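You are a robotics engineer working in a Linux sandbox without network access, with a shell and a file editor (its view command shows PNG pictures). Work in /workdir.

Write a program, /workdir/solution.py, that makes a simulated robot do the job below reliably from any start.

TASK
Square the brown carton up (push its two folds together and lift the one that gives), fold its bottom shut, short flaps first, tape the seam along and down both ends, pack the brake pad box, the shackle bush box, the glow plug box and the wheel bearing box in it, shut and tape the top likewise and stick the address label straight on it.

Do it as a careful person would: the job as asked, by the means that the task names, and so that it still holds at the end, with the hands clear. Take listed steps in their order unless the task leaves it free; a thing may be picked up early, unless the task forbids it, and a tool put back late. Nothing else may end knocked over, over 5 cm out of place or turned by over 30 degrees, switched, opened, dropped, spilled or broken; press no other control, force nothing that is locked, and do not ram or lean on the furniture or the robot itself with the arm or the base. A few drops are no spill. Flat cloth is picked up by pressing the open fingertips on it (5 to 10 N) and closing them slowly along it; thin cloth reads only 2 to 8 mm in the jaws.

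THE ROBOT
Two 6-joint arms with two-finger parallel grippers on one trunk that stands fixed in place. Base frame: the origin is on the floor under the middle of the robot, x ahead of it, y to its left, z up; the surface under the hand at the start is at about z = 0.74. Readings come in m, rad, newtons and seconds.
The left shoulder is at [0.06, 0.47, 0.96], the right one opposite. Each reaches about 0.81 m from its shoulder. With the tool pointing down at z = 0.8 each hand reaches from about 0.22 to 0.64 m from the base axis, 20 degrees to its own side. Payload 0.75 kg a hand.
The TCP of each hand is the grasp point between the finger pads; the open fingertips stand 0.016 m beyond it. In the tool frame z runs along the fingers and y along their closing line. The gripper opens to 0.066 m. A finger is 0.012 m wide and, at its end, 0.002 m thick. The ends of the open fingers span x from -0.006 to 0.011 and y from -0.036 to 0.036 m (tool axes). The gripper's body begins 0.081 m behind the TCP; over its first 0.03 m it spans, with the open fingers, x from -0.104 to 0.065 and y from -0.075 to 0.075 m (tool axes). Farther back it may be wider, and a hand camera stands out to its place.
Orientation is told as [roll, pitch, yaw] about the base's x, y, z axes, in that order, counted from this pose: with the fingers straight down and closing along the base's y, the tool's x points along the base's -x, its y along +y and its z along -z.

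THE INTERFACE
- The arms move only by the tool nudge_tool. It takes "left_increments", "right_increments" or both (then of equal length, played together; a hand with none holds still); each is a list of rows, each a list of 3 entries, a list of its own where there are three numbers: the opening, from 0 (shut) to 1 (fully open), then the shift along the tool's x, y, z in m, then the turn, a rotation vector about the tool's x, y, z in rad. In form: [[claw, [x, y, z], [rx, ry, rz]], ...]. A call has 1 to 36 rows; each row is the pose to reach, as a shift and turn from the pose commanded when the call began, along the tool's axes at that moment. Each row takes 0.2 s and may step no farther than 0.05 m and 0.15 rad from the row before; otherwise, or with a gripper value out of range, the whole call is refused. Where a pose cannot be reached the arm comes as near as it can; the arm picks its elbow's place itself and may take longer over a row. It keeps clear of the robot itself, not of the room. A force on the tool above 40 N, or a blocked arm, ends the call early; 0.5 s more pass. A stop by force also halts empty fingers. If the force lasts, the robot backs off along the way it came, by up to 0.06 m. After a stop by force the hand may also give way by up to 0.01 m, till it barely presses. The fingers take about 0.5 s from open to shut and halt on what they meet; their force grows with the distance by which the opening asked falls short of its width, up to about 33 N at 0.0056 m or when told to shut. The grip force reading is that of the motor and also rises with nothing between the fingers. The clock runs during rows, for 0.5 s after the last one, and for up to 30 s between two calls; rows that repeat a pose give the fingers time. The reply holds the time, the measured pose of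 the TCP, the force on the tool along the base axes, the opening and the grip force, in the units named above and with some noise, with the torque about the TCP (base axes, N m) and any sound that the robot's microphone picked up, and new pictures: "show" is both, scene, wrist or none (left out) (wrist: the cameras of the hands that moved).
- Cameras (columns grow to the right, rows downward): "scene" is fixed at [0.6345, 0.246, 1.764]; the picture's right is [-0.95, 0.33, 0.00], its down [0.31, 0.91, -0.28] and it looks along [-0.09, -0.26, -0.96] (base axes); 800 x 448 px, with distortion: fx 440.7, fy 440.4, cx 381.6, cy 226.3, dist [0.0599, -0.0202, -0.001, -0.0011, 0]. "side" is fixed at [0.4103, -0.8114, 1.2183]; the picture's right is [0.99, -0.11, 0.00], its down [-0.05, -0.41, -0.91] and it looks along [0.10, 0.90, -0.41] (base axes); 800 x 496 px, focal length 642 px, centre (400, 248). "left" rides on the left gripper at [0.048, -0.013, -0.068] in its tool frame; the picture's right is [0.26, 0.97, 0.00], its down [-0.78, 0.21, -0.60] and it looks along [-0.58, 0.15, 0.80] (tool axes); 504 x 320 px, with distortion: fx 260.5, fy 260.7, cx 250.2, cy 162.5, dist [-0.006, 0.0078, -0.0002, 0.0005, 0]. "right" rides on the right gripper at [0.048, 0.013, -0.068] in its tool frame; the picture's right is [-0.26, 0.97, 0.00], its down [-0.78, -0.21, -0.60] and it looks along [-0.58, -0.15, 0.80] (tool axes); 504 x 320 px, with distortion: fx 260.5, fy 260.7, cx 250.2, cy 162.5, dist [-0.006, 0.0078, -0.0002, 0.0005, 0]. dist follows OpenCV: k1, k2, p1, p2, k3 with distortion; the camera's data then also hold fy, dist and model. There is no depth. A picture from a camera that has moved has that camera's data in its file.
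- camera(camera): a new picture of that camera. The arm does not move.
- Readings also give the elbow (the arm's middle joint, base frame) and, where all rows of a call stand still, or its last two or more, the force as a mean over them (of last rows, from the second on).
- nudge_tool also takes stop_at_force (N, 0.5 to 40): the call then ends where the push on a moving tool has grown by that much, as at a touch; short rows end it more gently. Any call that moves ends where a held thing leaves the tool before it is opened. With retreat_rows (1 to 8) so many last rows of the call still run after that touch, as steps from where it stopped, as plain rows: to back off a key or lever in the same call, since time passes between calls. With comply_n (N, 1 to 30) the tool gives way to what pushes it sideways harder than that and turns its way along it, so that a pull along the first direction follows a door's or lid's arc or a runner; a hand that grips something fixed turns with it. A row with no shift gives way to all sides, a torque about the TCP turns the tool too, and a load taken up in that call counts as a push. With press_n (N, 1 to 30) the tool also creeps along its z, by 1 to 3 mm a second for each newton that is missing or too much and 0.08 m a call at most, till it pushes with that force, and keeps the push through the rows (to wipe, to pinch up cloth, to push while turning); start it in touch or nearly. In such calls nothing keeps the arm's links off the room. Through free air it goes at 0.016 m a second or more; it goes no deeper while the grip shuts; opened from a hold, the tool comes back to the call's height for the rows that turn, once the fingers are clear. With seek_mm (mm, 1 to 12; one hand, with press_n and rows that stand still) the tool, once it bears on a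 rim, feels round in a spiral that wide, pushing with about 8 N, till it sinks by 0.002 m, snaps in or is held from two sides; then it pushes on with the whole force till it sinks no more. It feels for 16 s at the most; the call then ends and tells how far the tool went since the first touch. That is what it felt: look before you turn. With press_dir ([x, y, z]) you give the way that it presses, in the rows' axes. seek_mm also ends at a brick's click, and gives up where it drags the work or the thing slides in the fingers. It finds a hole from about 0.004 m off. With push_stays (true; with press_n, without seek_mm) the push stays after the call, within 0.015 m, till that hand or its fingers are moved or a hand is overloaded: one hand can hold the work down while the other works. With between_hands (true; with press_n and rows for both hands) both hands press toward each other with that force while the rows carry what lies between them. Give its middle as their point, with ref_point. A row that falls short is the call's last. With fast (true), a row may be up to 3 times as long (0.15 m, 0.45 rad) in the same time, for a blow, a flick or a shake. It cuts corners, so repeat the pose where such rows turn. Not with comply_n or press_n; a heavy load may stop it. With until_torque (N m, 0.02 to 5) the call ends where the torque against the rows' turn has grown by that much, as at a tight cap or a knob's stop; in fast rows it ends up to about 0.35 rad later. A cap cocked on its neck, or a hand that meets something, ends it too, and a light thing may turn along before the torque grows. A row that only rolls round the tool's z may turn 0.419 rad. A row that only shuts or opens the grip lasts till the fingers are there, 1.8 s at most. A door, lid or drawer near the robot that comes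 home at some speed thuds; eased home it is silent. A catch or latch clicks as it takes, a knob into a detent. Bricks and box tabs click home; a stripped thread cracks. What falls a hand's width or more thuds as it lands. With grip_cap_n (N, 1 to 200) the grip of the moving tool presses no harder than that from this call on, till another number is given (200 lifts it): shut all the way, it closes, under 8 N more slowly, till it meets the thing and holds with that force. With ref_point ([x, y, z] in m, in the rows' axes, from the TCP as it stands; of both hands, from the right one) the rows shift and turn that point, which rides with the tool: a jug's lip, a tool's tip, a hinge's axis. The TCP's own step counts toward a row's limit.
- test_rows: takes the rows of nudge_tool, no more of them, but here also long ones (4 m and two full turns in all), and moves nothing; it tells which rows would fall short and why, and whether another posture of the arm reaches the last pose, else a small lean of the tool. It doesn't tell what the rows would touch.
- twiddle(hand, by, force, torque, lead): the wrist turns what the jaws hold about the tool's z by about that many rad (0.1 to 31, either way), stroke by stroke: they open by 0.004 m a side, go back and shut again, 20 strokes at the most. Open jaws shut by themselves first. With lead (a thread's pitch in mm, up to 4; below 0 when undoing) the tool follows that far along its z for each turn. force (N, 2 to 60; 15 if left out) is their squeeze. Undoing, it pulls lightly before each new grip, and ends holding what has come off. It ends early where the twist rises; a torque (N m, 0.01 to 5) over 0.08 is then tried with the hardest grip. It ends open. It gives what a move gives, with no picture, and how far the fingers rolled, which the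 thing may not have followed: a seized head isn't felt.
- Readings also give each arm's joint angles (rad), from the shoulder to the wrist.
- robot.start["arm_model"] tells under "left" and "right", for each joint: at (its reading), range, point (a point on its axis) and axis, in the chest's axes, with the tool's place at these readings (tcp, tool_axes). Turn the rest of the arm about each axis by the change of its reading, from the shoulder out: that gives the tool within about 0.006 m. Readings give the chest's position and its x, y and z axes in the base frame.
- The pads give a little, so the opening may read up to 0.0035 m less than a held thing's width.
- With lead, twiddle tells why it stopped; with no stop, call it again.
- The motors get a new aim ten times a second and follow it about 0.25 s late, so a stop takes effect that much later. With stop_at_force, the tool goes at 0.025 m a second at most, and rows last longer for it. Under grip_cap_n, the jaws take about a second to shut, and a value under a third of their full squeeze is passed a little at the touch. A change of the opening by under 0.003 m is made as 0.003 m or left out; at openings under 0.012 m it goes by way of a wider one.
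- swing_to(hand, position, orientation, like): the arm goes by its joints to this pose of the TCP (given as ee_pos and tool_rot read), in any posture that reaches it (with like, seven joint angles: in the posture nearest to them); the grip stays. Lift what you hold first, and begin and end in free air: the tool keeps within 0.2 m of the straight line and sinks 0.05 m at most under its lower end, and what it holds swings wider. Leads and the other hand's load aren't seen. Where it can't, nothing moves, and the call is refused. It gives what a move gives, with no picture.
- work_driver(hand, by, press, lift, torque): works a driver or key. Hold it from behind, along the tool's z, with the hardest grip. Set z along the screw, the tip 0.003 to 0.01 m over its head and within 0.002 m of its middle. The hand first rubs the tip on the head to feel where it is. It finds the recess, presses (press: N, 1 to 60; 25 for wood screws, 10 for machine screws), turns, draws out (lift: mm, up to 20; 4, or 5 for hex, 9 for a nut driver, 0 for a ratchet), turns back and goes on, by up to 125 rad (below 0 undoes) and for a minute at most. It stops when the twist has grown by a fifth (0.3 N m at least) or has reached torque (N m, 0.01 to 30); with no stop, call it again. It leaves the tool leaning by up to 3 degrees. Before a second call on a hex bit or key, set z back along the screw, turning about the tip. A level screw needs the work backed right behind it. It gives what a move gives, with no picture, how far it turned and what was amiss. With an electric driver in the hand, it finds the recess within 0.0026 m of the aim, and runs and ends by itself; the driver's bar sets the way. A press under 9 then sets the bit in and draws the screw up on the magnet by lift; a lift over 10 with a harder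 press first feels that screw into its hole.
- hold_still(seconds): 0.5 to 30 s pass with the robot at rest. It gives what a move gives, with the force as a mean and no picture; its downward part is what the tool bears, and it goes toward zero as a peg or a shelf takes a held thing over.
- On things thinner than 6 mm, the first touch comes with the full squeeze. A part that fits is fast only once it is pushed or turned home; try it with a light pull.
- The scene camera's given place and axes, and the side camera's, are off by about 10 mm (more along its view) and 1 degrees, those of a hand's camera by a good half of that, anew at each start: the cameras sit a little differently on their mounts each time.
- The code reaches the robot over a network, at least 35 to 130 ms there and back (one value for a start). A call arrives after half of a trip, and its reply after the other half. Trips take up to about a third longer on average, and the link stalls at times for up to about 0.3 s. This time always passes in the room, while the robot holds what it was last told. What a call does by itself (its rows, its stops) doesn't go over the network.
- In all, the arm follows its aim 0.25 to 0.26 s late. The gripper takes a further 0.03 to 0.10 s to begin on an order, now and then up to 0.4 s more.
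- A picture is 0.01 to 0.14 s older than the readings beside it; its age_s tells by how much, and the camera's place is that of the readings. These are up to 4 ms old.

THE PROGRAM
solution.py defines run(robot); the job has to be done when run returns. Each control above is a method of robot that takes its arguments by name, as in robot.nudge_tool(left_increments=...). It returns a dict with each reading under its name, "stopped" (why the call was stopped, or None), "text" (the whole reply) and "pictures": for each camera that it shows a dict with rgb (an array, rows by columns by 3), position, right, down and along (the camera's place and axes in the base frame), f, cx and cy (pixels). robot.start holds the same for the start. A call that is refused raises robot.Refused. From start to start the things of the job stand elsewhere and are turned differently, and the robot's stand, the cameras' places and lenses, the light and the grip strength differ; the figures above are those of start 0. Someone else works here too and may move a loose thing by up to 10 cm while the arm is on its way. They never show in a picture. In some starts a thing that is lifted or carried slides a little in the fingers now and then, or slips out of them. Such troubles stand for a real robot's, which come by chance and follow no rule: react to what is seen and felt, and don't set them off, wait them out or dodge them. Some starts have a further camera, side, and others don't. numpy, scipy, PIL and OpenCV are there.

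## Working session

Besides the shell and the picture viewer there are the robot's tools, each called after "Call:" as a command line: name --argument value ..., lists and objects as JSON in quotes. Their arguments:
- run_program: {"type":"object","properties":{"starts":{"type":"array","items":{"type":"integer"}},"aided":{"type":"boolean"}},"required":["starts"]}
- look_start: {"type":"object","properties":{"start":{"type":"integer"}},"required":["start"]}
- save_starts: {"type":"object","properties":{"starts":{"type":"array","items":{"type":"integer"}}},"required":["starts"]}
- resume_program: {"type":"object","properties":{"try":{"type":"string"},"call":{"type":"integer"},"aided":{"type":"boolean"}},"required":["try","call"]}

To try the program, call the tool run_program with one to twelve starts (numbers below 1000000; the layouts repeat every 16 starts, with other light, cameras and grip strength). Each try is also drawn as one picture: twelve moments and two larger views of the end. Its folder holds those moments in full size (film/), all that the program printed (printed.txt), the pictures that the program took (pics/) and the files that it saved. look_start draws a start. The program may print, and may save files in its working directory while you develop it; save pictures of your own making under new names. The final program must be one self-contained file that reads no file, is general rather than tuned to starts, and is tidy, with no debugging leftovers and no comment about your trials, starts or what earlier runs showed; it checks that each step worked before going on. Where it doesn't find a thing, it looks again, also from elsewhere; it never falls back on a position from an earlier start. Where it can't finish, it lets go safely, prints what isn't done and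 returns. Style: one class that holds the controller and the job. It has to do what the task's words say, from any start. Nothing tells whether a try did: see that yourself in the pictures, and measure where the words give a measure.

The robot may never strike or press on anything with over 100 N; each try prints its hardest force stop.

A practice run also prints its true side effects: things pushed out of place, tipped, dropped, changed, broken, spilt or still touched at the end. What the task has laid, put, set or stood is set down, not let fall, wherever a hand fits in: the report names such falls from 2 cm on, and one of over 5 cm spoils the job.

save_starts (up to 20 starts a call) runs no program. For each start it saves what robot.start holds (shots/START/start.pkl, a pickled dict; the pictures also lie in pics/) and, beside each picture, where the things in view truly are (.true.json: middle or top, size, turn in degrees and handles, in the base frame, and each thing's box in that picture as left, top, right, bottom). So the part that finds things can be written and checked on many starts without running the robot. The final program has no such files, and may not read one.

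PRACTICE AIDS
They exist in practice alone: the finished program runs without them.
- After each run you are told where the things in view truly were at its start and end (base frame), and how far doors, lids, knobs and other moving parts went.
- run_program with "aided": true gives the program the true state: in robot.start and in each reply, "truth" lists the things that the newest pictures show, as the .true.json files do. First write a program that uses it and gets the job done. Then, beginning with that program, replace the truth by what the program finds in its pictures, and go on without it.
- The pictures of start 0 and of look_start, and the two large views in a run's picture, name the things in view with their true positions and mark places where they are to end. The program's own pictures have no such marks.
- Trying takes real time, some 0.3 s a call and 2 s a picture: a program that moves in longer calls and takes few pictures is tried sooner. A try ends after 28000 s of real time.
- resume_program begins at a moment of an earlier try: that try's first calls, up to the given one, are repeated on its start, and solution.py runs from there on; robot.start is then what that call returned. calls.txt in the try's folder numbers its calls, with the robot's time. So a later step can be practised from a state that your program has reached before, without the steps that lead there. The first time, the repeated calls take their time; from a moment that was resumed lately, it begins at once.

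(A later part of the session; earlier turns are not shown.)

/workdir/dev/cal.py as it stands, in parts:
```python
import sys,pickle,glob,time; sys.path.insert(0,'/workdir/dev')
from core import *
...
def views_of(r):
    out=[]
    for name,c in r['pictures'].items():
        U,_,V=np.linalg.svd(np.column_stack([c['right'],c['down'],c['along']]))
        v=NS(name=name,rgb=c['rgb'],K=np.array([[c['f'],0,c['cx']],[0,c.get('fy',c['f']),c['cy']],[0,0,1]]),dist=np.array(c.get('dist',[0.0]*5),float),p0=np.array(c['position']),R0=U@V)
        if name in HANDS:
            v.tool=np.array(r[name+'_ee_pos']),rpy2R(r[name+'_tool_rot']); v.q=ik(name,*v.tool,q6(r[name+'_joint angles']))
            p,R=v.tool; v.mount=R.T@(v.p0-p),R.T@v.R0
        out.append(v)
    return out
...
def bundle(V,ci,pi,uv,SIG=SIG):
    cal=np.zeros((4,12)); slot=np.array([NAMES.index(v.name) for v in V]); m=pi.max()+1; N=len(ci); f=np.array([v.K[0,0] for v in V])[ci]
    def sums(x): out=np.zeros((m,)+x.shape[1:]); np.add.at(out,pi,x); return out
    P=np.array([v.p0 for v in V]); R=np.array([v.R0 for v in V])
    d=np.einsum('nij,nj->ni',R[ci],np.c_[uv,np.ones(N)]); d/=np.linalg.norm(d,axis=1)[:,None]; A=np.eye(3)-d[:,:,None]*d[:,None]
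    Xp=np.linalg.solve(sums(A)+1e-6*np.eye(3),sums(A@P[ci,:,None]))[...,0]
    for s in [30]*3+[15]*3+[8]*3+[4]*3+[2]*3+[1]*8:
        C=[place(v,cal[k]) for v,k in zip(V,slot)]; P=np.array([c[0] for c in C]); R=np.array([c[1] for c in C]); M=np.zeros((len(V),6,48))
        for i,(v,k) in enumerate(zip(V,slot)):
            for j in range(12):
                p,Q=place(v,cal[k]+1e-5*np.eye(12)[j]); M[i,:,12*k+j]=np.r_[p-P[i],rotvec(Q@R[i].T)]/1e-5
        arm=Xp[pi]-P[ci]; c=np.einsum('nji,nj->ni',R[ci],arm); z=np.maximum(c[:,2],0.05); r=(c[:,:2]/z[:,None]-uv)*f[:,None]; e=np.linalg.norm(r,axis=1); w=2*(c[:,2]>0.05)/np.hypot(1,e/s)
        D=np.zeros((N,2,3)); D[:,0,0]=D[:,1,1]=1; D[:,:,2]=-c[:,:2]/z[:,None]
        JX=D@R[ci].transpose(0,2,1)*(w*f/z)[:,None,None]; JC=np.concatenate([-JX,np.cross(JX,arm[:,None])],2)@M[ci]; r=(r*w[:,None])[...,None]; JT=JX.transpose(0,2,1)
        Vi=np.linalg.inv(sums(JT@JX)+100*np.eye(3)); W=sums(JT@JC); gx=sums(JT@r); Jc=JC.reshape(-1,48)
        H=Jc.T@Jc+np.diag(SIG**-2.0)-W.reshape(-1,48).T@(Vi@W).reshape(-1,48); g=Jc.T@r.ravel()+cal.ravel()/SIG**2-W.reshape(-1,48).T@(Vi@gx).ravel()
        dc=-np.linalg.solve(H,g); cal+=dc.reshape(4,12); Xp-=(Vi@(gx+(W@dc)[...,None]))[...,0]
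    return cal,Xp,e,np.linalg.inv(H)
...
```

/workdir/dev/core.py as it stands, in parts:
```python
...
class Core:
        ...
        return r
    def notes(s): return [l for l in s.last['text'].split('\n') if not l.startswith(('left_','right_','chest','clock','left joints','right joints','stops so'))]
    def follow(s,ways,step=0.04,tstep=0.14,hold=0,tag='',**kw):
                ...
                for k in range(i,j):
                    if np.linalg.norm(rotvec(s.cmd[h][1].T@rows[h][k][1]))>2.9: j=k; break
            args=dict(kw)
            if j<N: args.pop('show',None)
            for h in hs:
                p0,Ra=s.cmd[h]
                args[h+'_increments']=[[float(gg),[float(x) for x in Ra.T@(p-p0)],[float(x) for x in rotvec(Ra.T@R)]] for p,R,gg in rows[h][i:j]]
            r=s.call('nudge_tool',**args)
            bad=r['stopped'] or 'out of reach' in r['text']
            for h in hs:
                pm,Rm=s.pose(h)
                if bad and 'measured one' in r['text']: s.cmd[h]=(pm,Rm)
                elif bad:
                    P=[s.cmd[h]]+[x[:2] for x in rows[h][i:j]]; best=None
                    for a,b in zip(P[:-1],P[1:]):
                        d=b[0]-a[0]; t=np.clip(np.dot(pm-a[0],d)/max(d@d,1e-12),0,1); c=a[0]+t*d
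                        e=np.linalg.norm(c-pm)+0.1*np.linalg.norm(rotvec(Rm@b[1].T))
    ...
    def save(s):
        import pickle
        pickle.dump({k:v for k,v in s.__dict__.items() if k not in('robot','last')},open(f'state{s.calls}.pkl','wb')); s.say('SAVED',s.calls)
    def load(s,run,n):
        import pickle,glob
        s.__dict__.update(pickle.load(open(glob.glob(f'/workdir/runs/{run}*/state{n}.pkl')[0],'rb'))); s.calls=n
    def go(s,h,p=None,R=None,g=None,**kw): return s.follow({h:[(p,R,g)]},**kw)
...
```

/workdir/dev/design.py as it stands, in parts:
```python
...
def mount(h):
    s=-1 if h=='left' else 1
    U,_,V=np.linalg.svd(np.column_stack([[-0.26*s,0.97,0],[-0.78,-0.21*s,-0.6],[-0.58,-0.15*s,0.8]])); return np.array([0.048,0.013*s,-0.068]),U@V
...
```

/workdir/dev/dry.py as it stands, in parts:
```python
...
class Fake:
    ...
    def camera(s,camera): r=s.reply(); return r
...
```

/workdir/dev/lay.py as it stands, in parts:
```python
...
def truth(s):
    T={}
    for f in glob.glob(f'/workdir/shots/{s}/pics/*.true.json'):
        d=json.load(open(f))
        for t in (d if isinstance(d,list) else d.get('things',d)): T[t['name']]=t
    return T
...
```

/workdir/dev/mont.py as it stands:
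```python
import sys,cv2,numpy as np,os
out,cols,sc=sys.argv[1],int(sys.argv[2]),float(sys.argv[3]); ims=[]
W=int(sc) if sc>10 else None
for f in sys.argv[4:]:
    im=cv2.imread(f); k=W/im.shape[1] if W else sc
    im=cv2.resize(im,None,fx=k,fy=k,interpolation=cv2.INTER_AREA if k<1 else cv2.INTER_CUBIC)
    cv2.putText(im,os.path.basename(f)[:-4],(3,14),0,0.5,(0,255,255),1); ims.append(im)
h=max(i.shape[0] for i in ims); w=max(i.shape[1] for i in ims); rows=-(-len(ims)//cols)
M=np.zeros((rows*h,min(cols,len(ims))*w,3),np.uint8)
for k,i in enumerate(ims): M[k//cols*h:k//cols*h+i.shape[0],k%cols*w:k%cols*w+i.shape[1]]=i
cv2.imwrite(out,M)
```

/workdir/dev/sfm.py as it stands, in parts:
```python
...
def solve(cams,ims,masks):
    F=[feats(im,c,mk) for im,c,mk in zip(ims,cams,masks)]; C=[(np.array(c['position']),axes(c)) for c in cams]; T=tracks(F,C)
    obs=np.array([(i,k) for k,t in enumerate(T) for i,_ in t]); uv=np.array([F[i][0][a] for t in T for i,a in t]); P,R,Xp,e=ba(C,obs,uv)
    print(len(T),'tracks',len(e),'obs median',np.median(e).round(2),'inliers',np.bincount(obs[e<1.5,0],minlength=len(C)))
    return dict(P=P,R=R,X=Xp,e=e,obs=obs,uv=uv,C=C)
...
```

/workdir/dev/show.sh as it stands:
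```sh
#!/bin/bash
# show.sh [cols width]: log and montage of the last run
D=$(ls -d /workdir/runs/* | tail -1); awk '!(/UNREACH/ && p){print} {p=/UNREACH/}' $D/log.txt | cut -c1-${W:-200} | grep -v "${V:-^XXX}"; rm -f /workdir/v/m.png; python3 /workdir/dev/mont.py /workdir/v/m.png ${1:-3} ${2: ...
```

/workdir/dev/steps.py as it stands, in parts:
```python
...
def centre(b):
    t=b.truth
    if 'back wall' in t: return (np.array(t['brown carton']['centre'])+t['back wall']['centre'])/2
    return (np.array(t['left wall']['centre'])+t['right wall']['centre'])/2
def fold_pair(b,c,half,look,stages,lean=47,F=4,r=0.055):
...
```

```bash
cd /workdir; mkdir -p src; cat > src/00_head.py <<'E'
"""Squares a flat carton up, tapes its bottom, packs four boxes in it, tapes its top and labels it."""
from types import SimpleNamespace

import cv2
import numpy as np
from scipy.sparse import coo_matrix
from scipy.sparse.csgraph import connected_components
from scipy.spatial.transform import Rotation

X, Y, Z = np.eye(3)
ZERO = np.zeros(3)
rad = np.radians

# ---- The robot
HANDS = ("left", "right")
CAMERAS = ("left", "right", "scene", "side")
SIDE = {"left": 1, "right": -1}
DOWN = np.diag([-1.0, 1.0, -1.0])
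LINK_TO_TOOL = np.array([[0.0, 0, 1], [0, 1, 0], [-1, 0, 0]])
SHOULDER = {h: np.array([0.06, 0.47 * SIDE[h], 0.96]) for h in HANDS}
JOINT_SIGN = {"left": np.array([-1.0, 1, 1, -1, 1, -1]), "right": np.ones(6)}
JOINT_LOW = np.array([-3.054, -1.815, 0.035, -3.054, -1.833, -3.054])
JOINT_HIGH = np.array([3.054, 1.222, 3.107, 3.054, 2.199, 3.054])
UPPER_ARM, FOREARM, HAND_LENGTH = np.array([0.06, 0, 0.3]), 0.3, 0.1997
OPENING = 0.066
TIP = np.array([0.00475, 0, 0.016])  # middle of the fingers' ends, tool axes
NAIL = np.array([0.0095, 0, 0.016])  # their edge on the camera's side
# How the soft joints yield: to the links' weight, to their own friction, and to a load.
LINK_WEIGHT = 9.81 * np.array([0.9, 0.6, 0.9])
SAG = np.array([0, 2.1, 2.3, 15, 8, 0]) * 1e-3
FRICTION = np.array([4.3, 2.5, 9.0, 4, 3.3, 7]) * 1e-3
LOAD_FRICTION = np.array([0, 1.2, 0.1, 0, 0, 0]) * 1e-3
STIFFNESS = np.array([75.0, 250, 220, 50, 110, 15])
# Joint poses that show the table from many sides while they exercise every joint.
SURVEY = {
    "left": [[0.3, 0.6, 1.0, 0.4, 1.9, -1.9], [-0.1, -0.2, 1.7, 0.5, 1.1, -1.9], [0.4, 0.4, 1.2, 0.0, 1.6, -0.8],
             [1.0, 0.0, 2.0, -0.6, 0.8, -0.8], [1.4, -0.4, 2.1, -0.7, 1.5, -0.7], [-0.6, -0.3, 2.3, 0.8, 1.8, 0.5],
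             [0.4, 0.2, 1.9, 1.1, 1.0, 0.4], [0.7, 0.4, 0.9, 0.0, 1.5, 1.0], [0.5, 0.5, 1.2, 0.3, 1.7, 1.2],
             [0.4, 0.0, 1.7, 0.9, 0.9, 1.4]],
    "right": [[0.8, -0.1, 2.0, 0.9, 0.5, 1.9], [0.5, 0.4, 1.3, 0.6, 0.9, 1.9], [1.0, -0.1, 1.8, 0.0, 1.2, 1.0],
              [1.3, -0.2, 1.9, -0.4, 1.1, 1.0], [0.9, 0.5, 1.2, -0.8, 1.3, 0.7], [0.5, 0.7, 0.7, 0.6, 1.9, -0.2],
              [-0.4, -0.4, 2.3, 1.0, 1.5, 0.4], [0.6, 0.4, 1.1, -0.2, 1.5, -1.6], [0.4, -0.7, 2.3, 0.0, 0.5, -1.1],
              [0.2, -0.1, 1.7, 0.0, 1.6, 0.2]],
}
# Expected errors of a camera: six joint offsets, the shift and the turn of its mount.
WRIST_PRIOR = [0.02, 0.01, 0.01, 0.04, 0.04, 0.04] + [0.006] * 6
FIXED_PRIOR = [1.0] * 6 + [0.012] * 3 + [0.02] * 3

# ---- The things
TABLE = 0.74
LONG, SHORT, HEIGHT, FLAP = 0.223, 0.153, 0.101, 0.075  # the carton, between the middles of its walls
SPOT = np.array([0.39, -0.14, TABLE])  # where both hands reach all of the carton

E
cat > src/10_math.py <<'E'

# ---- Geometry

def unit(v):
    return np.asarray(v, float) / np.linalg.norm(v)


def spin(vector):
    return Rotation.from_rotvec(vector).as_matrix()


def rotvec(R):
    return Rotation.from_matrix(R).as_rotvec()


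def rot_x(a):
    return np.array([[1, 0, 0], [0, np.cos(a), -np.sin(a)], [0, np.sin(a), np.cos(a)]])


def rot_y(a):
    return np.array([[np.cos(a), 0, np.sin(a)], [0, 1, 0], [-np.sin(a), 0, np.cos(a)]])


def rot_z(a):
    return np.array([[np.cos(a), -np.sin(a), 0], [np.sin(a), np.cos(a), 0], [0, 0, 1]])


def wrap(angle, period=np.pi):
    return (angle + period / 2) % period - period / 2


def at_height(point, z):
    return np.array([point[0], point[1], z])


def slant(direction, degrees):
    """The upright tipped toward a level direction."""
    return Z * np.cos(rad(degrees)) + np.asarray(direction) * np.sin(rad(degrees))


def tool(back, camera):
    """Tool axes from the way back along the fingers and the side that the hand's camera is on."""
    z = -unit(back)
    x = unit(camera - z * (camera @ z))
    return np.column_stack([x, np.cross(z, x), z])


def goal(point, R, grip=None, force=ZERO, by=ZERO):
    """A waypoint that brings the tool's point `by` to `point`, pushing with `force`."""
    return SimpleNamespace(p=np.asarray(point, float) - R @ by, R=R, grip=grip, force=np.asarray(force, float))


def shifted(w, shift, grip=None, force=ZERO):
    return goal(w.p + shift, w.R, w.grip if grip is None else grip, force)


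def between(a, b, step, turn):
    """Waypoints that lead from a to b in small steps."""
    twist = rotvec(b.R @ a.R.T)
    spans = np.linalg.norm(b.p - a.p) / step, np.linalg.norm(twist) / turn, np.linalg.norm(b.force - a.force) / 4
    return twist, max(1, int(np.ceil(max(spans) - 1e-6)))


def blend(a, b, t):
    return goal(a.p + (b.p - a.p) * t, spin(rotvec(b.R @ a.R.T) * t) @ a.R, b.grip, a.force + (b.force - a.force) * t)


def steps(a, b, step, turn):
    """How many rows it takes from waypoint a to waypoint b."""
    spans = (np.linalg.norm(b.p - a.p) / step, np.linalg.norm(rotvec(b.R @ a.R.T)) / turn,
             np.linalg.norm(b.force - a.force) / 4)
    return max(1, int(np.ceil(max(spans) - 1e-6)))


# ---- The arms' kinematics

def chain(hand, q):
    """Elbow, wrist, TCP and tool axes at these joint angles."""
    a = q * JOINT_SIGN[hand]
    R = rot_z(a[0]) @ rot_y(a[1])
    elbow = SHOULDER[hand] + R @ UPPER_ARM
    R = R @ rot_y(a[2] - np.pi / 2)
    wrist = elbow + FOREARM * R[:, 0]
    R = R @ rot_x(a[3]) @ rot_y(a[4]) @ rot_x(a[5]) @ LINK_TO_TOOL
    return elbow, wrist, wrist + HAND_LENGTH * R[:, 2], R


def forward(hand, q):
    return chain(hand, q)[2:]


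def postures(hand, p, R):
    """The joint angles that give this pose, for both bends of the wrist; none if it is too far."""
    w = p - HAND_LENGTH * R[:, 2] - SHOULDER[hand]
    reach, upper, crank = np.linalg.norm(w), np.linalg.norm(UPPER_ARM), np.arctan2(UPPER_ARM[0], UPPER_ARM[2])
    if not 0.05 < reach < upper + FOREARM - 1e-4:
        return []
    a0 = np.arctan2(w[1], w[0])
    a1 = np.arccos(w[2] / reach) - np.arccos((upper ** 2 + reach ** 2 - FOREARM ** 2) / (2 * upper * reach)) - crank
    a2 = np.pi - np.arccos((upper ** 2 + FOREARM ** 2 - reach ** 2) / (2 * upper * FOREARM)) + crank
    M = (rot_z(a0) @ rot_y(a1 + a2 - np.pi / 2)).T @ R @ LINK_TO_TOOL.T
    return [JOINT_SIGN[hand] * [a0, a1, a2, np.arctan2(s * M[1, 0], -s * M[2, 0]),
                                s * np.arccos(np.clip(M[0, 0], -1, 1)), np.arctan2(s * M[0, 1], s * M[0, 2])]
            for s in (1, -1)]


def nearest_posture(hand, p, R, near):
    return min(postures(hand, p, R), key=lambda q: np.abs(q - near).sum(), default=None)


def ease(q):
    """How far a posture is from the joints' limits and from a stretched elbow (rad)."""
    return min((q - JOINT_LOW).min(), (JOINT_HIGH - q).min(), q[2] - 0.4)


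def best_posture(hand, way):
    """The posture to begin a way in, and the least ease that it leaves along the way."""
    dense = [blend(a, b, t) for a, b in zip(way, way[1:]) for t in np.linspace(0, 1, steps(a, b, 0.03, 0.12) + 1)[1:]]
    best = None, -9
    for first in postures(hand, way[0].p, way[0].R):
        q, least = first, min(ease(first), 0.3 + 0.01 * np.sign(first[4]))
        for w in dense:
            last, q = q, nearest_posture(hand, w.p, w.R, q)
            if q is None:
                return None, -9
            least = min(least, ease(q), 0.9 - np.abs(q - last).max())
        if least > best[1]:
            best = first, least
    return best


def yielding(hand, q, direction, force, moment):
    """How far the command has to lead the joints for them to stand at q, having come from `direction`."""
    def state(angles):
        elbow, wrist, p, R = chain(hand, angles)
        return LINK_WEIGHT @ [elbow[2], wrist[2], wrist[2] + 0.07 * R[2, 2]], p, R

    energy, p, R = state(q)
    weight, load = np.zeros(6), np.zeros(6)
    for j in range(6):
        e, pj, Rj = state(q + 1e-5 * np.eye(6)[j])
        D = Rj @ R.T
        weight[j] = (e - energy) / 1e-5
        load[j] = (force @ (pj - p) + moment @ [D[2, 1], D[0, 2], D[1, 0]]) / 1e-5
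    return SAG * weight + direction * (FRICTION + LOAD_FRICTION * np.abs(weight)) + load / STIFFNESS

E
python3 - <<'E'
import re
s=open('/workdir/src/10_math.py').read()
i=s.index('def between'); j=s.index('def blend'); open('/workdir/src/10_math.py','w').write(s[:i]+s[j:])
E
cat > src/20_calib.py <<'E'

# ---- Calibration from pictures

def camera_pose(view, errors):
    """Where a camera truly was, given the errors of its arm's joints and of its mount."""
    if view.name not in HANDS:
        return view.position + errors[6:9], spin(errors[9:]) @ view.axes
    p, R = forward(view.name, view.joints + errors[:6])
    return p + R @ (view.mount[0] + errors[6:9]), R @ spin(errors[9:]) @ view.mount[1]


def rays(points, axes):
    d = np.c_[points, np.ones(len(points))] @ np.swapaxes(axes, -1, -2)
    return d / np.linalg.norm(d, axis=1, keepdims=True)


def features(view, mask):
    grey = cv2.createCLAHE(2, (4, 4)).apply(cv2.cvtColor(view.rgb, cv2.COLOR_RGB2GRAY))
    keys, words = cv2.SIFT_create(1500, 4, 0.02, enable_precise_upscale=True).detectAndCompute(grey, mask)
    if len(keys) < 2:
        return np.zeros((2, 2)), np.zeros((2, 128), np.float32)
    points = cv2.undistortPoints(np.array([k.pt for k in keys])[:, None], view.K, view.dist)[:, 0]
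    return points, np.sqrt(words / np.maximum(words.sum(1, keepdims=True), 1))


def match(one, other, seen, known):
    """Index pairs of the features that two views share."""
    likeness = seen[1] @ known[1].T
    a, b = np.arange(len(likeness)), likeness.argmax(1)
    best, good = likeness[a, b], likeness.argmax(0)[b] == a
    likeness[a, b] = 0
    good &= 1 - best < 0.64 * (1 - likeness.max(1))
    skew = np.cross(rays(seen[0], one.axes), rays(known[0][b], other.axes)) @ unit(one.position - other.position)
    pairs = np.c_[a, b][good & (np.abs(skew) < 0.2)]
    if len(pairs) >= 12:
        _, kept = cv2.findEssentialMat(seen[0][pairs[:, 0]], known[0][pairs[:, 1]], np.eye(3), cv2.RANSAC, 0.999, 0.005)
        if kept is not None and kept.sum() >= 12:
            return pairs[kept[:, 0] > 0]
    return pairs[:0]


def tracks(views, masks):
    """Sightings (view, landmark, image point) of the landmarks that three or more views share."""
    found = [features(v, masks.get(v.name)) for v in views]
    first = np.cumsum([0] + [len(f[0]) for f in found])
    links = np.vstack([match(views[i], views[j], found[i], found[j]) + first[[i, j]]
                       for i in range(len(views)) for j in range(i)])
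    graph = coo_matrix((np.ones(len(links)), links.T), shape=(first[-1], first[-1]))
    mark = connected_components(graph, directed=False)[1]
    view = np.repeat(np.arange(len(views)), np.diff(first))
    count = np.bincount(mark)
    keep = ((count >= 3) & (count == np.bincount(np.unique(np.c_[mark, view], axis=0)[:, 0])))[mark]
    return view[keep], np.unique(mark[keep], return_inverse=True)[1], np.vstack([f[0] for f in found])[keep]


def adjust(views, view, mark, seen):
    """Bundle adjustment: the errors of every camera, and what is left of each sighting's miss (px)."""
    def per_mark(values):
        total = np.zeros((mark.max() + 1,) + values.shape[1:])
        np.add.at(total, mark, values)
        return total

    slots = [CAMERAS.index(v.name) for v in views]
    prior = np.array(2 * WRIST_PRIOR + 2 * FIXED_PRIOR) ** -2
    focal = np.array([v.K[0, 0] for v in views])[view]
    errors = np.zeros((4, 12))
    ray = np.vstack([rays(seen[view == i], v.axes) for i, v in enumerate(views)])
    across = np.eye(3) - ray[:, :, None] * ray[:, None]
    origin = np.array([v.position for v in views])[view, :, None]
    marks = np.linalg.solve(per_mark(across) + 1e-6 * np.eye(3), per_mark(across @ origin))[..., 0]
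    for slack in np.repeat([30, 15, 8, 4, 2, 1, 1, 1], 3):
        P, R = map(np.array, zip(*[camera_pose(v, errors[k]) for v, k in zip(views, slots)]))
        effect = np.zeros((len(views), 6, 48))
        for i, (v, k) in enumerate(zip(views, slots)):
            for j in range(12):
                p, axes = camera_pose(v, errors[k] + 1e-5 * np.eye(12)[j])
                effect[i, :, 12 * k + j] = np.r_[p - P[i], rotvec(axes @ R[i].T)] / 1e-5
        offset = marks[mark] - P[view]
        local = np.einsum("nji,nj->ni", R[view], offset)
        depth = np.maximum(local[:, 2:], 0.05)
        miss = (local[:, :2] / depth - seen) * focal[:, None]
        size = np.linalg.norm(miss, axis=1)
        weight = 2 * (local[:, 2] > 0.05) / np.hypot(1, size / slack)
        slope = np.concatenate([np.tile(np.eye(2), (len(view), 1, 1)), -(local[:, :2] / depth)[..., None]], 2)
        by_mark = slope @ R[view].transpose(0, 2, 1) * (weight * focal / depth[:, 0])[:, None, None]
        by_error = np.concatenate([-by_mark, np.cross(by_mark, offset[:, None])], 2) @ effect[view]
        miss, back = (miss * weight[:, None])[..., None], by_mark.transpose(0, 2, 1)
        inverse = np.linalg.inv(per_mark(back @ by_mark) + 100 * np.eye(3))
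        mixed, pull = per_mark(back @ by_error), per_mark(back @ miss)
        J, W = by_error.reshape(-1, 48), mixed.reshape(-1, 48)
        change = np.linalg.solve(J.T @ J + np.diag(prior) - W.T @ (inverse @ mixed).reshape(-1, 48),
                                 W.T @ (inverse @ pull).ravel() - J.T @ miss.ravel() - prior * errors.ravel())
        errors += change.reshape(4, 12)
        marks -= (inverse @ (pull + (mixed @ change)[..., None]))[..., 0]
    return dict(zip(CAMERAS, errors)), size

E
cat > src/40_control.py <<'E'

class CartonJob:
    """The controller of both arms and the job that they do. A step that fails raises RuntimeError."""

    def __init__(self, robot):
        self.robot = robot
        self.reply = robot.start
        self.cameras = [name for name in CAMERAS if name in robot.start["pictures"]]
        self.errors = {name: np.zeros(12) for name in CAMERAS}
        self.posture = {h: self.joints(h) for h in HANDS}
        self.aim = {h: goal(*self.pose(h), grip=1.0) for h in HANDS}
        self.command = dict(self.aim)
        self.direction = {h: np.zeros(6) for h in HANDS}
        self.load = {h: None for h in HANDS}
        self.heard = ""

    # ---- Readings

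    def call(self, name, **arguments):
        reply = getattr(self.robot, name)(**arguments)
        self.reply = {**self.reply, **reply}
        self.heard += " ".join(line for line in reply["text"].split("\n") if "heard" in line)
        return reply

    def read_pose(self, hand):
        turn = Rotation.from_euler("xyz", self.reply[hand + "_tool_rot"]).as_matrix()
        return np.array(self.reply[hand + "_ee_pos"]), turn @ DOWN

    def joints(self, hand):
        """The joint angles as they are read."""
        coarse = np.delete(self.reply[hand + "_joint angles"], 2)
        fine = nearest_posture(hand, *self.read_pose(hand), coarse)
        return fine if fine is not None and np.abs(fine - coarse).max() < 0.01 else coarse

    def pose(self, hand):
        """Where the tool truly is."""
        return forward(hand, self.joints(hand) + self.errors[hand][:6])

    def where(self, hand, point=TIP):
        p, R = self.pose(hand)
        return p + R @ point

    def opening(self, hand):
        return self.reply[hand + "_opening"]

    # ---- Motion

    def lead(self, hand, q, force, grip):
        """The pose to command so that the arm truly stands at q and pushes with `force`."""
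        self.direction[hand] = np.clip(self.direction[hand] + (q - self.posture[hand]) / 0.003, -1, 1)
        self.posture[hand] = q
        moment, load = ZERO, self.load[hand]
        if load:
            R = forward(hand, q)[1]
            moment = np.cross(R @ load.point, force) + np.cross(R @ load.middle, load.weight * Z)
            force = force + load.weight * Z
        lead = yielding(hand, q, self.direction[hand], force, moment)
        return goal(*forward(hand, q - self.errors[hand][:6] + lead), grip)

    def swing(self, hand, q):
        """Goes to a posture by the joints, which also makes the commanded pose known again."""
        grip = self.aim[hand].grip
        command = self.lead(hand, q, ZERO, grip)
        self.call("swing_to", hand=hand, position=command.p.tolist(), like=np.insert(q, 2, 0).tolist(),
                  orientation=Rotation.from_matrix(command.R @ DOWN).as_euler("xyz").tolist())
        self.command[hand], self.aim[hand] = command, goal(*forward(hand, q), grip)

    def recover(self, hand):
        """Takes up the place where a stop has left the arm."""
        q = self.joints(hand) + self.errors[hand][:6]
        self.posture[hand], self.direction[hand] = q, np.zeros(6)
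        try:
            self.swing(hand, q)
        except self.robot.Refused:
            self.aim[hand] = goal(*self.pose(hand), self.aim[hand].grip)
            self.command[hand] = self.lead(hand, q, ZERO, self.aim[hand].grip)

    def play(self, commands, hold, **options):
        """Sends commanded poses, the same number for each hand, in as few calls as may be."""
        rows, last = [], {h: self.command[h] for h in commands}
        for poses in zip(*commands.values()):
            target = dict(zip(commands, poses))
            count = max(steps(last[h], target[h], 0.049, 0.148) for h in target)
            rows += [{h: blend(last[h], target[h], (i + 1) / count) for h in target} for i in range(count)]
            last = target
        rows += [last] * hold
        while rows:
            count = 1
            while count < min(36, len(rows)) and all(
                    np.linalg.norm(rotvec(self.command[h].R.T @ w.R)) < 2.9 for h, w in rows[count].items()):
                count += 1
            for h in commands:
                base = self.command[h]
                options[h + "_increments"] = [[float(row[h].grip), (base.R.T @ (row[h].p - base.p)).tolist(),
                                               rotvec(base.R.T @ row[h].R).tolist()] for row in rows[:count]]
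            reply = self.call("nudge_tool", **options)
            self.command.update(rows[count - 1])
            if reply["stopped"] or "out of reach" in reply["text"]:
                for h in commands:
                    self.aim[h].grip = self.command[h].grip
                    self.recover(h)
                raise RuntimeError("a move ended early: " + str(reply["stopped"] or "out of reach"))
            rows = rows[count:]

    def move(self, ways, step=0.03, turn=0.12, hold=0, **options):
        """Moves hands in step along straight lines through their waypoints."""
        aim, posture, path = dict(self.aim), dict(self.posture), {h: [] for h in ways}
        for points in zip(*ways.values()):
            count = max(steps(aim[h], w, step, turn) for h, w in zip(ways, points))
            for h, w in zip(ways, points):
                w = shifted(w, ZERO, aim[h].grip if w.grip is None else w.grip, w.force)
                for i in range(count):
                    on = blend(aim[h], w, (i + 1) / count)
                    posture[h] = nearest_posture(h, on.p, on.R, posture[h])
                    if posture[h] is None:
                        raise RuntimeError(f"the {h} hand cannot reach {on.p.round(2)}")
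                    path[h].append((posture[h], on.force, on.grip))
                aim[h] = w
        self.aim = aim
        self.play({h: [self.lead(h, *row) for row in path[h]] for h in ways}, hold, **options)

    def go(self, hand, *way, **options):
        self.move({hand: way}, **options)

    def grip(self, hand, opening, hold=3, **options):
        self.go(hand, shifted(self.aim[hand], ZERO, opening, self.aim[hand].force), hold=hold, **options)

    def travel(self, postures_wanted, grips=None, hold=0):
        """Moves hands through free air, straight in their joints."""
        for h, q in postures_wanted.items():
            if q[4] * self.posture[h][4] < 0:
                self.swing(h, q)
        start = dict(self.posture)
        count = 1 + int(max(np.abs(q - start[h]).max() for h, q in postures_wanted.items()) / 0.1)
        commands = {}
        for h, q in postures_wanted.items():
            self.aim[h] = goal(*forward(h, q), (grips or {}).get(h, self.aim[h].grip))
            commands[h] = [self.lead(h, on, ZERO, self.aim[h].grip) for on in np.linspace(start[h], q, count + 1)[1:]]
        self.play(commands, hold)

    def begin(self, ways):
        """Travels to the first waypoints, in postures that serve for the whole ways."""
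        firsts = {h: best_posture(h, way) for h, way in ways.items()}
        for h, (_, least) in firsts.items():
            if least < 0:
                raise RuntimeError(f"the {h} hand cannot go the way from {ways[h][0].p.round(2)}")
        self.travel({h: q for h, (q, _) in firsts.items()}, {h: way[0].grip for h, way in ways.items()})

    def park(self, *hands):
        """Takes hands up beside the work, where their cameras look at it."""
        rest = {h: goal(SPOT + [-0.02, 0.31 * SIDE[h], 0.34], tool(Z, SIDE[h] * Y)) for h in hands or HANDS}
        self.travel({h: postures(h, w.p, w.R)[0] for h, w in rest.items()}, {h: 1.0 for h in rest}, hold=1)

    # ---- Pictures

    def view(self, name, picture):
        U, _, V = np.linalg.svd(np.column_stack([picture["right"], picture["down"], picture["along"]]))
        K = np.array([[picture["f"], 0, picture["cx"]], [0, picture.get("fy", picture["f"]), picture["cy"]], [0, 0, 1]])
        view = SimpleNamespace(name=name, rgb=picture["rgb"], K=K, dist=np.array(picture.get("dist", np.zeros(5))),
                               position=np.array(picture["position"]), axes=U @ V)
        if name in HANDS:
            p, R = self.read_pose(name)
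            view.joints, view.mount = self.joints(name), (R.T @ (view.position - p), R.T @ view.axes)
        view.arms = {h: self.joints(h) for h in HANDS}
        view.pose = camera_pose(view, self.errors[name])
        return view

    def look(self, *names):
        names = [name for name in names or CAMERAS if name in self.cameras]
        return [self.view(name, self.call("camera", camera=name)["pictures"][name]) for name in names]

    def calibrate(self):
        """Looks round the table and works the errors of the joints and cameras out from the pictures."""
        views = [self.view(name, picture) for name, picture in self.robot.start["pictures"].items()]
        for h in HANDS:
            self.swing(h, self.posture[h])
        for left, right in zip(SURVEY["left"], SURVEY["right"]):
            self.travel({"left": np.array(left), "right": np.array(right)}, hold=1)
            views += self.look(*HANDS)
        self.park()
        views += self.look(*HANDS)
        masks = {}
        for h in HANDS:
            fingers = np.percentile([v.rgb.max(2) for v in views if v.name == h], 75, axis=0) < 60
            masks[h] = cv2.erode((~fingers).astype(np.uint8), np.ones((9, 9)))
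        self.errors, misses = adjust(views, *tracks(views, masks))
        if np.median(misses) > 1:
            raise RuntimeError("the pictures do not agree with each other")
        for v in views:
            v.pose = camera_pose(v, self.errors[v.name])
        for h in HANDS:
            self.posture[h] = self.posture[h] + self.errors[h][:6]
            self.aim[h] = goal(*forward(h, self.posture[h]), 1.0)
        return views

E
cat > dev/build.sh <<'E'
#!/bin/bash
cat /workdir/src/[0-9]*.py > /workdir/dev/job.py
E
cat > dev/devjob.py <<'E'
import sys,os,pickle,glob,traceback; sys.path.insert(0,'/workdir/dev')
from job import *
import job
NS=SimpleNamespace
np.set_printoptions(linewidth=200,suppress=True,precision=3)
def say(*a):
    with open('log.txt','a') as f: print(*a,file=f)
def carton_truth(T):
    """centre, axes (long, across, up the tube), shear and flap angles from the parts in view"""
    T={n.replace('brown carton ','').replace('brown carton','front wall'):t for n,t in T.items() if n.startswith('brown carton') and 'centre' in t}
    th=[t['now'] if n!='back wall' else 180-t['now'] for n,t in T.items() if n in('left wall','right wall','back wall')]; th=th[0] if th else 88.
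    e=np.array([np.cos(rad(th)),np.sin(rad(th)),0]); n=np.array([-e[1],e[0],0])
    W={'front':(-0.0765*e,-Y),'back':(0.0765*e,Y),'left':(-0.1115*X,n),'right':(0.1115*X,-n)}; A=[];B=[];fl={}
    for k,t in T.items():
        w=k.split(); c,o=W[w[0]]
        if w[1]!='wall':
            s=1 if w[1]=='top' else -1; a=rad(t['now']); c=c+s*Z*((0.0505 if w[0] in('front','back') else 0.047)+0.0375*np.cos(a))-o*0.0375*np.sin(a); fl[w[0],w[1]]=t['now']
        A.append(c); B.append(t['centre'])
    if len(A)<3: return None
    A=np.array(A); B=np.array(B); U,S,V=np.linalg.svd((B-B.mean(0)).T@(A-A.mean(0))); R=U@np.diag([1,1,-np.linalg.det(U@V)])@V
    c=B.mean(0)-R@A.mean(0)
    return NS(centre=c,R=R,shear=th,flaps={k:(R@W[k[0]][1],a) for k,a in fl.items()},res=np.abs(A@R.T+c-B).max(),n=len(A))
class Dev(CartonJob):
    def __init__(s,robot):
        s.calls=0; s.truth={}; s.known={t['name']:t for t in robot.start.get('truth',[])}; s.quiet=False; s.shots=0
        if 'pictures' not in robot.start or len(robot.start['pictures'])<3: robot.start=dict(robot.start,pictures={c:None for c in CAMERAS})
        super().__init__(robot)
    def call(s,name,**k):
        r=super().call(name,**k); s.calls+=1
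        if name=='camera' and 'truth' in r: s.truth.update({t['name']:t for t in r['truth']}); s.known.update(s.truth)
        if name!='camera': s.truth={}
        n=[l for l in r['text'].split('\n') if not l.startswith(('left_','right_','chest','clock','left joints','right joints','stops so'))]
        s.notes=n if name!='camera' else []
        if r.get('stopped') or 'out of reach' in r['text']: say('!!',s.calls,r.get('stopped'),*n)
        return r
    def play(s,commands,hold,**k):
        super().play(commands,hold,**k)
        if s.quiet: return
        o=f'{s.calls} t{s.reply["clock"]:.0f} {traceback.extract_stack()[[i for i,f in enumerate(traceback.extract_stack()) if f.name not in("play","move","go","grip","travel","begin","do")][-1]].name}'
        for h in commands:
            p,R=s.pose(h); o+=f' {h[0]}:{np.round(p,3).tolist()} e{np.round((p-s.aim[h].p)*1000).astype(int).tolist()} F{np.round(s.reply[h+"_ft_force"]).astype(int).tolist()} o{s.opening(h):.3f}'
        say(o.replace(', ',','),*[x[:90] for x in s.notes])
    def pic(s,*cams):
        V=s.look(*(cams or('side' if 'side' in s.cameras else 'scene',)))
        for v in V: cv2.imwrite(f'p{s.calls:03d}_{v.name}.jpg',v.rgb[:,:,::-1])
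        s.angles(); return V
    def angles(s):
        c=carton_truth(s.truth)
        if c: say('     carton',c.centre,'long',c.R[:,0].round(2),'up',c.R[:,2].round(2),'shear',c.shear,' '.join(f'{k[0][0]}{k[1][0]}={a:.0f}' for k,(o,a) in sorted(c.flaps.items(),key=lambda x:x[0][::-1])),'res %.3f'%c.res)
        return c
    def record(s,kind,views,**k):
        pickle.dump(dict(kind=kind,views=views,truth=dict(s.truth),known=dict(s.known),errors=s.errors,**k),open(f'rec{s.calls:03d}_{kind}.pkl','wb'))
    def calibrate(s):
        s.quiet=True; V=super().calibrate(); s.quiet=False; s.record('survey',V); say('calibrated',*[np.degrees(s.errors[h][:6]).round(1) for h in HANDS]); return V
    def save(s):
        pickle.dump({k:v for k,v in s.__dict__.items() if k not in('robot','reply')},open(f'state{s.calls}.pkl','wb')); say('SAVED',s.calls)
    def restore(s,run,n):
        s.__dict__.update(pickle.load(open(glob.glob(f'/workdir/runs/{run}*/state{n}.pkl')[0],'rb')))
E
cat > solution.py <<'E'
import sys; sys.path.insert(0,'/workdir/dev')
from devjob import *
def run(robot):
    j=Dev(robot); j.calibrate(); j.pic(*CAMERAS); j.save(); say(robot.camera(camera='left')['text'])
E
bash dev/build.sh; python3 -c "import solution"
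```

```text
(no output)
```

Call:
run_program --starts '[12]' --aided true

```text
start 12: the program ran to its end; ended at 70 s after 43 calls; force stops 0; side effects: none; picture: runs/082_start12/film.png
truly, at the start (base frame, m): brown carton middle [0.455, -0.025, 0.742], turned -90.0 degrees; brake pad box middle [0.33, 0.177, 0.759], turned -94.0 degrees; brown carton inside top [0.41, -0.025, 0.818], turned -90.0 degrees; shackle bush box middle [0.678, 0.224, 0.76], turned 68.0 degrees; glow plug box middle [0.415, 0.177, 0.752], turned -91.0 degrees; wheel bearing box middle [0.542, 0.268, 0.751], turned 94.0 degrees; address label middle [0.39, 0.317, 0.815], turned -90.0 degrees; brown carton front bottom flap middle [0.366, -0.025, 0.742], turned to 0.0 degrees (shut 90.0, open 0.0); brown carton left bottom flap middle [0.37, 0.01, 0.748], turned to 0.0 degrees (shut 90.0, open 0.0); brown carton back bottom flap middle [0.366, -0.175, 0.751], turned to 0.0 degrees (shut 90.0, open 0.0); brown carton left wall middle [0.455, 0.01, 0.748], turned to 2.0 degrees (shut 90.0, open 0.0); brown carton back wall middle [0.455, -0.175, 0.751], turned to 178.0 degrees (shut 90.0, open 0.0); brown carton right bottom flap middle [0.37, -0.21, 0.744], turned to -0.0 degrees (shut 90.0, open 0.0); brown carton right wall middle [0.455, -0.21, 0.744], turned to 2.0 degrees (shut 90.0, open 0.0); brown carton left top flap middle [0.54, 0.01, 0.748], turned to 0.0 degrees (shut 90.0, open 0.0); brown carton front top flap middle [0.544, -0.025, 0.742], turned to 0.0 degrees (shut 90.0, open 0.0)
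truly, at the end (base frame, m): brown carton middle [0.455, -0.025, 0.742], turned -90.0 degrees; brake pad box middle [0.33, 0.177, 0.759], turned -94.0 degrees; brown carton inside top [0.41, -0.025, 0.818], turned -90.0 degrees; shackle bush box middle [0.678, 0.224, 0.76], turned 68.0 degrees; glow plug box middle [0.415, 0.177, 0.752], turned -91.0 degrees; wheel bearing box middle [0.542, 0.268, 0.751], turned 94.0 degrees; address label middle [0.39, 0.317, 0.815], turned -90.0 degrees; seventeen millimetre socket middle [0.317, -0.479, 0.76], turned -90.0 degrees; red tape gun middle [0.459, -0.381, 0.769], turned 2.0 degrees; label feeder middle [0.416, 0.317, 0.777], turned -90.0 degrees; fifteen millimetre socket middle [0.317, -0.535, 0.76], turned -90.0 degrees; nineteen millimetre socket middle [0.317, -0.591, 0.761], turned -90.0 degrees; brown carton left bottom flap middle [0.37, 0.01, 0.748], turned to 0.0 degrees (shut 90.0, open 0.0); brown carton left wall middle [0.455, 0.01, 0.748], turned to 2.0 degrees (shut 90.0, open 0.0); thirteen millimetre socket middle [0.317, -0.647, 0.759], turned -90.0 degrees; brown carton front bottom flap middle [0.366, -0.025, 0.742], turned to 0.0 degrees (shut 90.0, open 0.0)
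truly, parts that move: brown carton front bottom flap turns from 90 (shut) to 0 (open) degrees: 0 at the start, 0 to 0 on the way, 0 at the end; brown carton left bottom flap turns from 90 (shut) to 0 (open) degrees: 0 at the start, 0 to 0 on the way, 0 at the end; brown carton back bottom flap turns from 90 (shut) to 0 (open) degrees: 0 at the start, 0 to 0 on the way, 0 at the end; brown carton left wall turns from 90 (shut) to 0 (open) degrees: 2 at the start, 2 to 2 on the way, 2 at the end; brown carton back wall turns from 90 (shut) to 0 (open) degrees: 178 at the start, 178 to 178 on the way, 178 at the end; brown carton right bottom flap turns from 90 (shut) to 0 (open) degrees: -0 at the start, -0 to -0 on the way, -0 at the end; brown carton right wall turns from 90 (shut) to 0 (open) degrees: 2 at the start, 2 to 2 on the way, 2 at the end; brown carton left top flap turns from 90 (shut) to 0 (open) degrees: 0 at the start, 0 to 0 on the way, 0 at the end
```

```bash
cd /workdir; bash dev/show.sh 2 700; tail -3 runs/082_start12/calls.txt
```

```text
calibrated [-0.3  0.1 -0.3  0.6 -1.   1.2] [-1.3 -0.5  0.5  3.4 -1.   2.1]
     carton [ 0.455 -0.101  0.738] long [-0.   -1.   -0.09] up [ 1. -0. -0.] shear 2.0 fb=0 lb=0 res 0.001
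SAVED 42
taken
41 69.5 s camera
42 69.7 s camera
43 69.8 s camera
```

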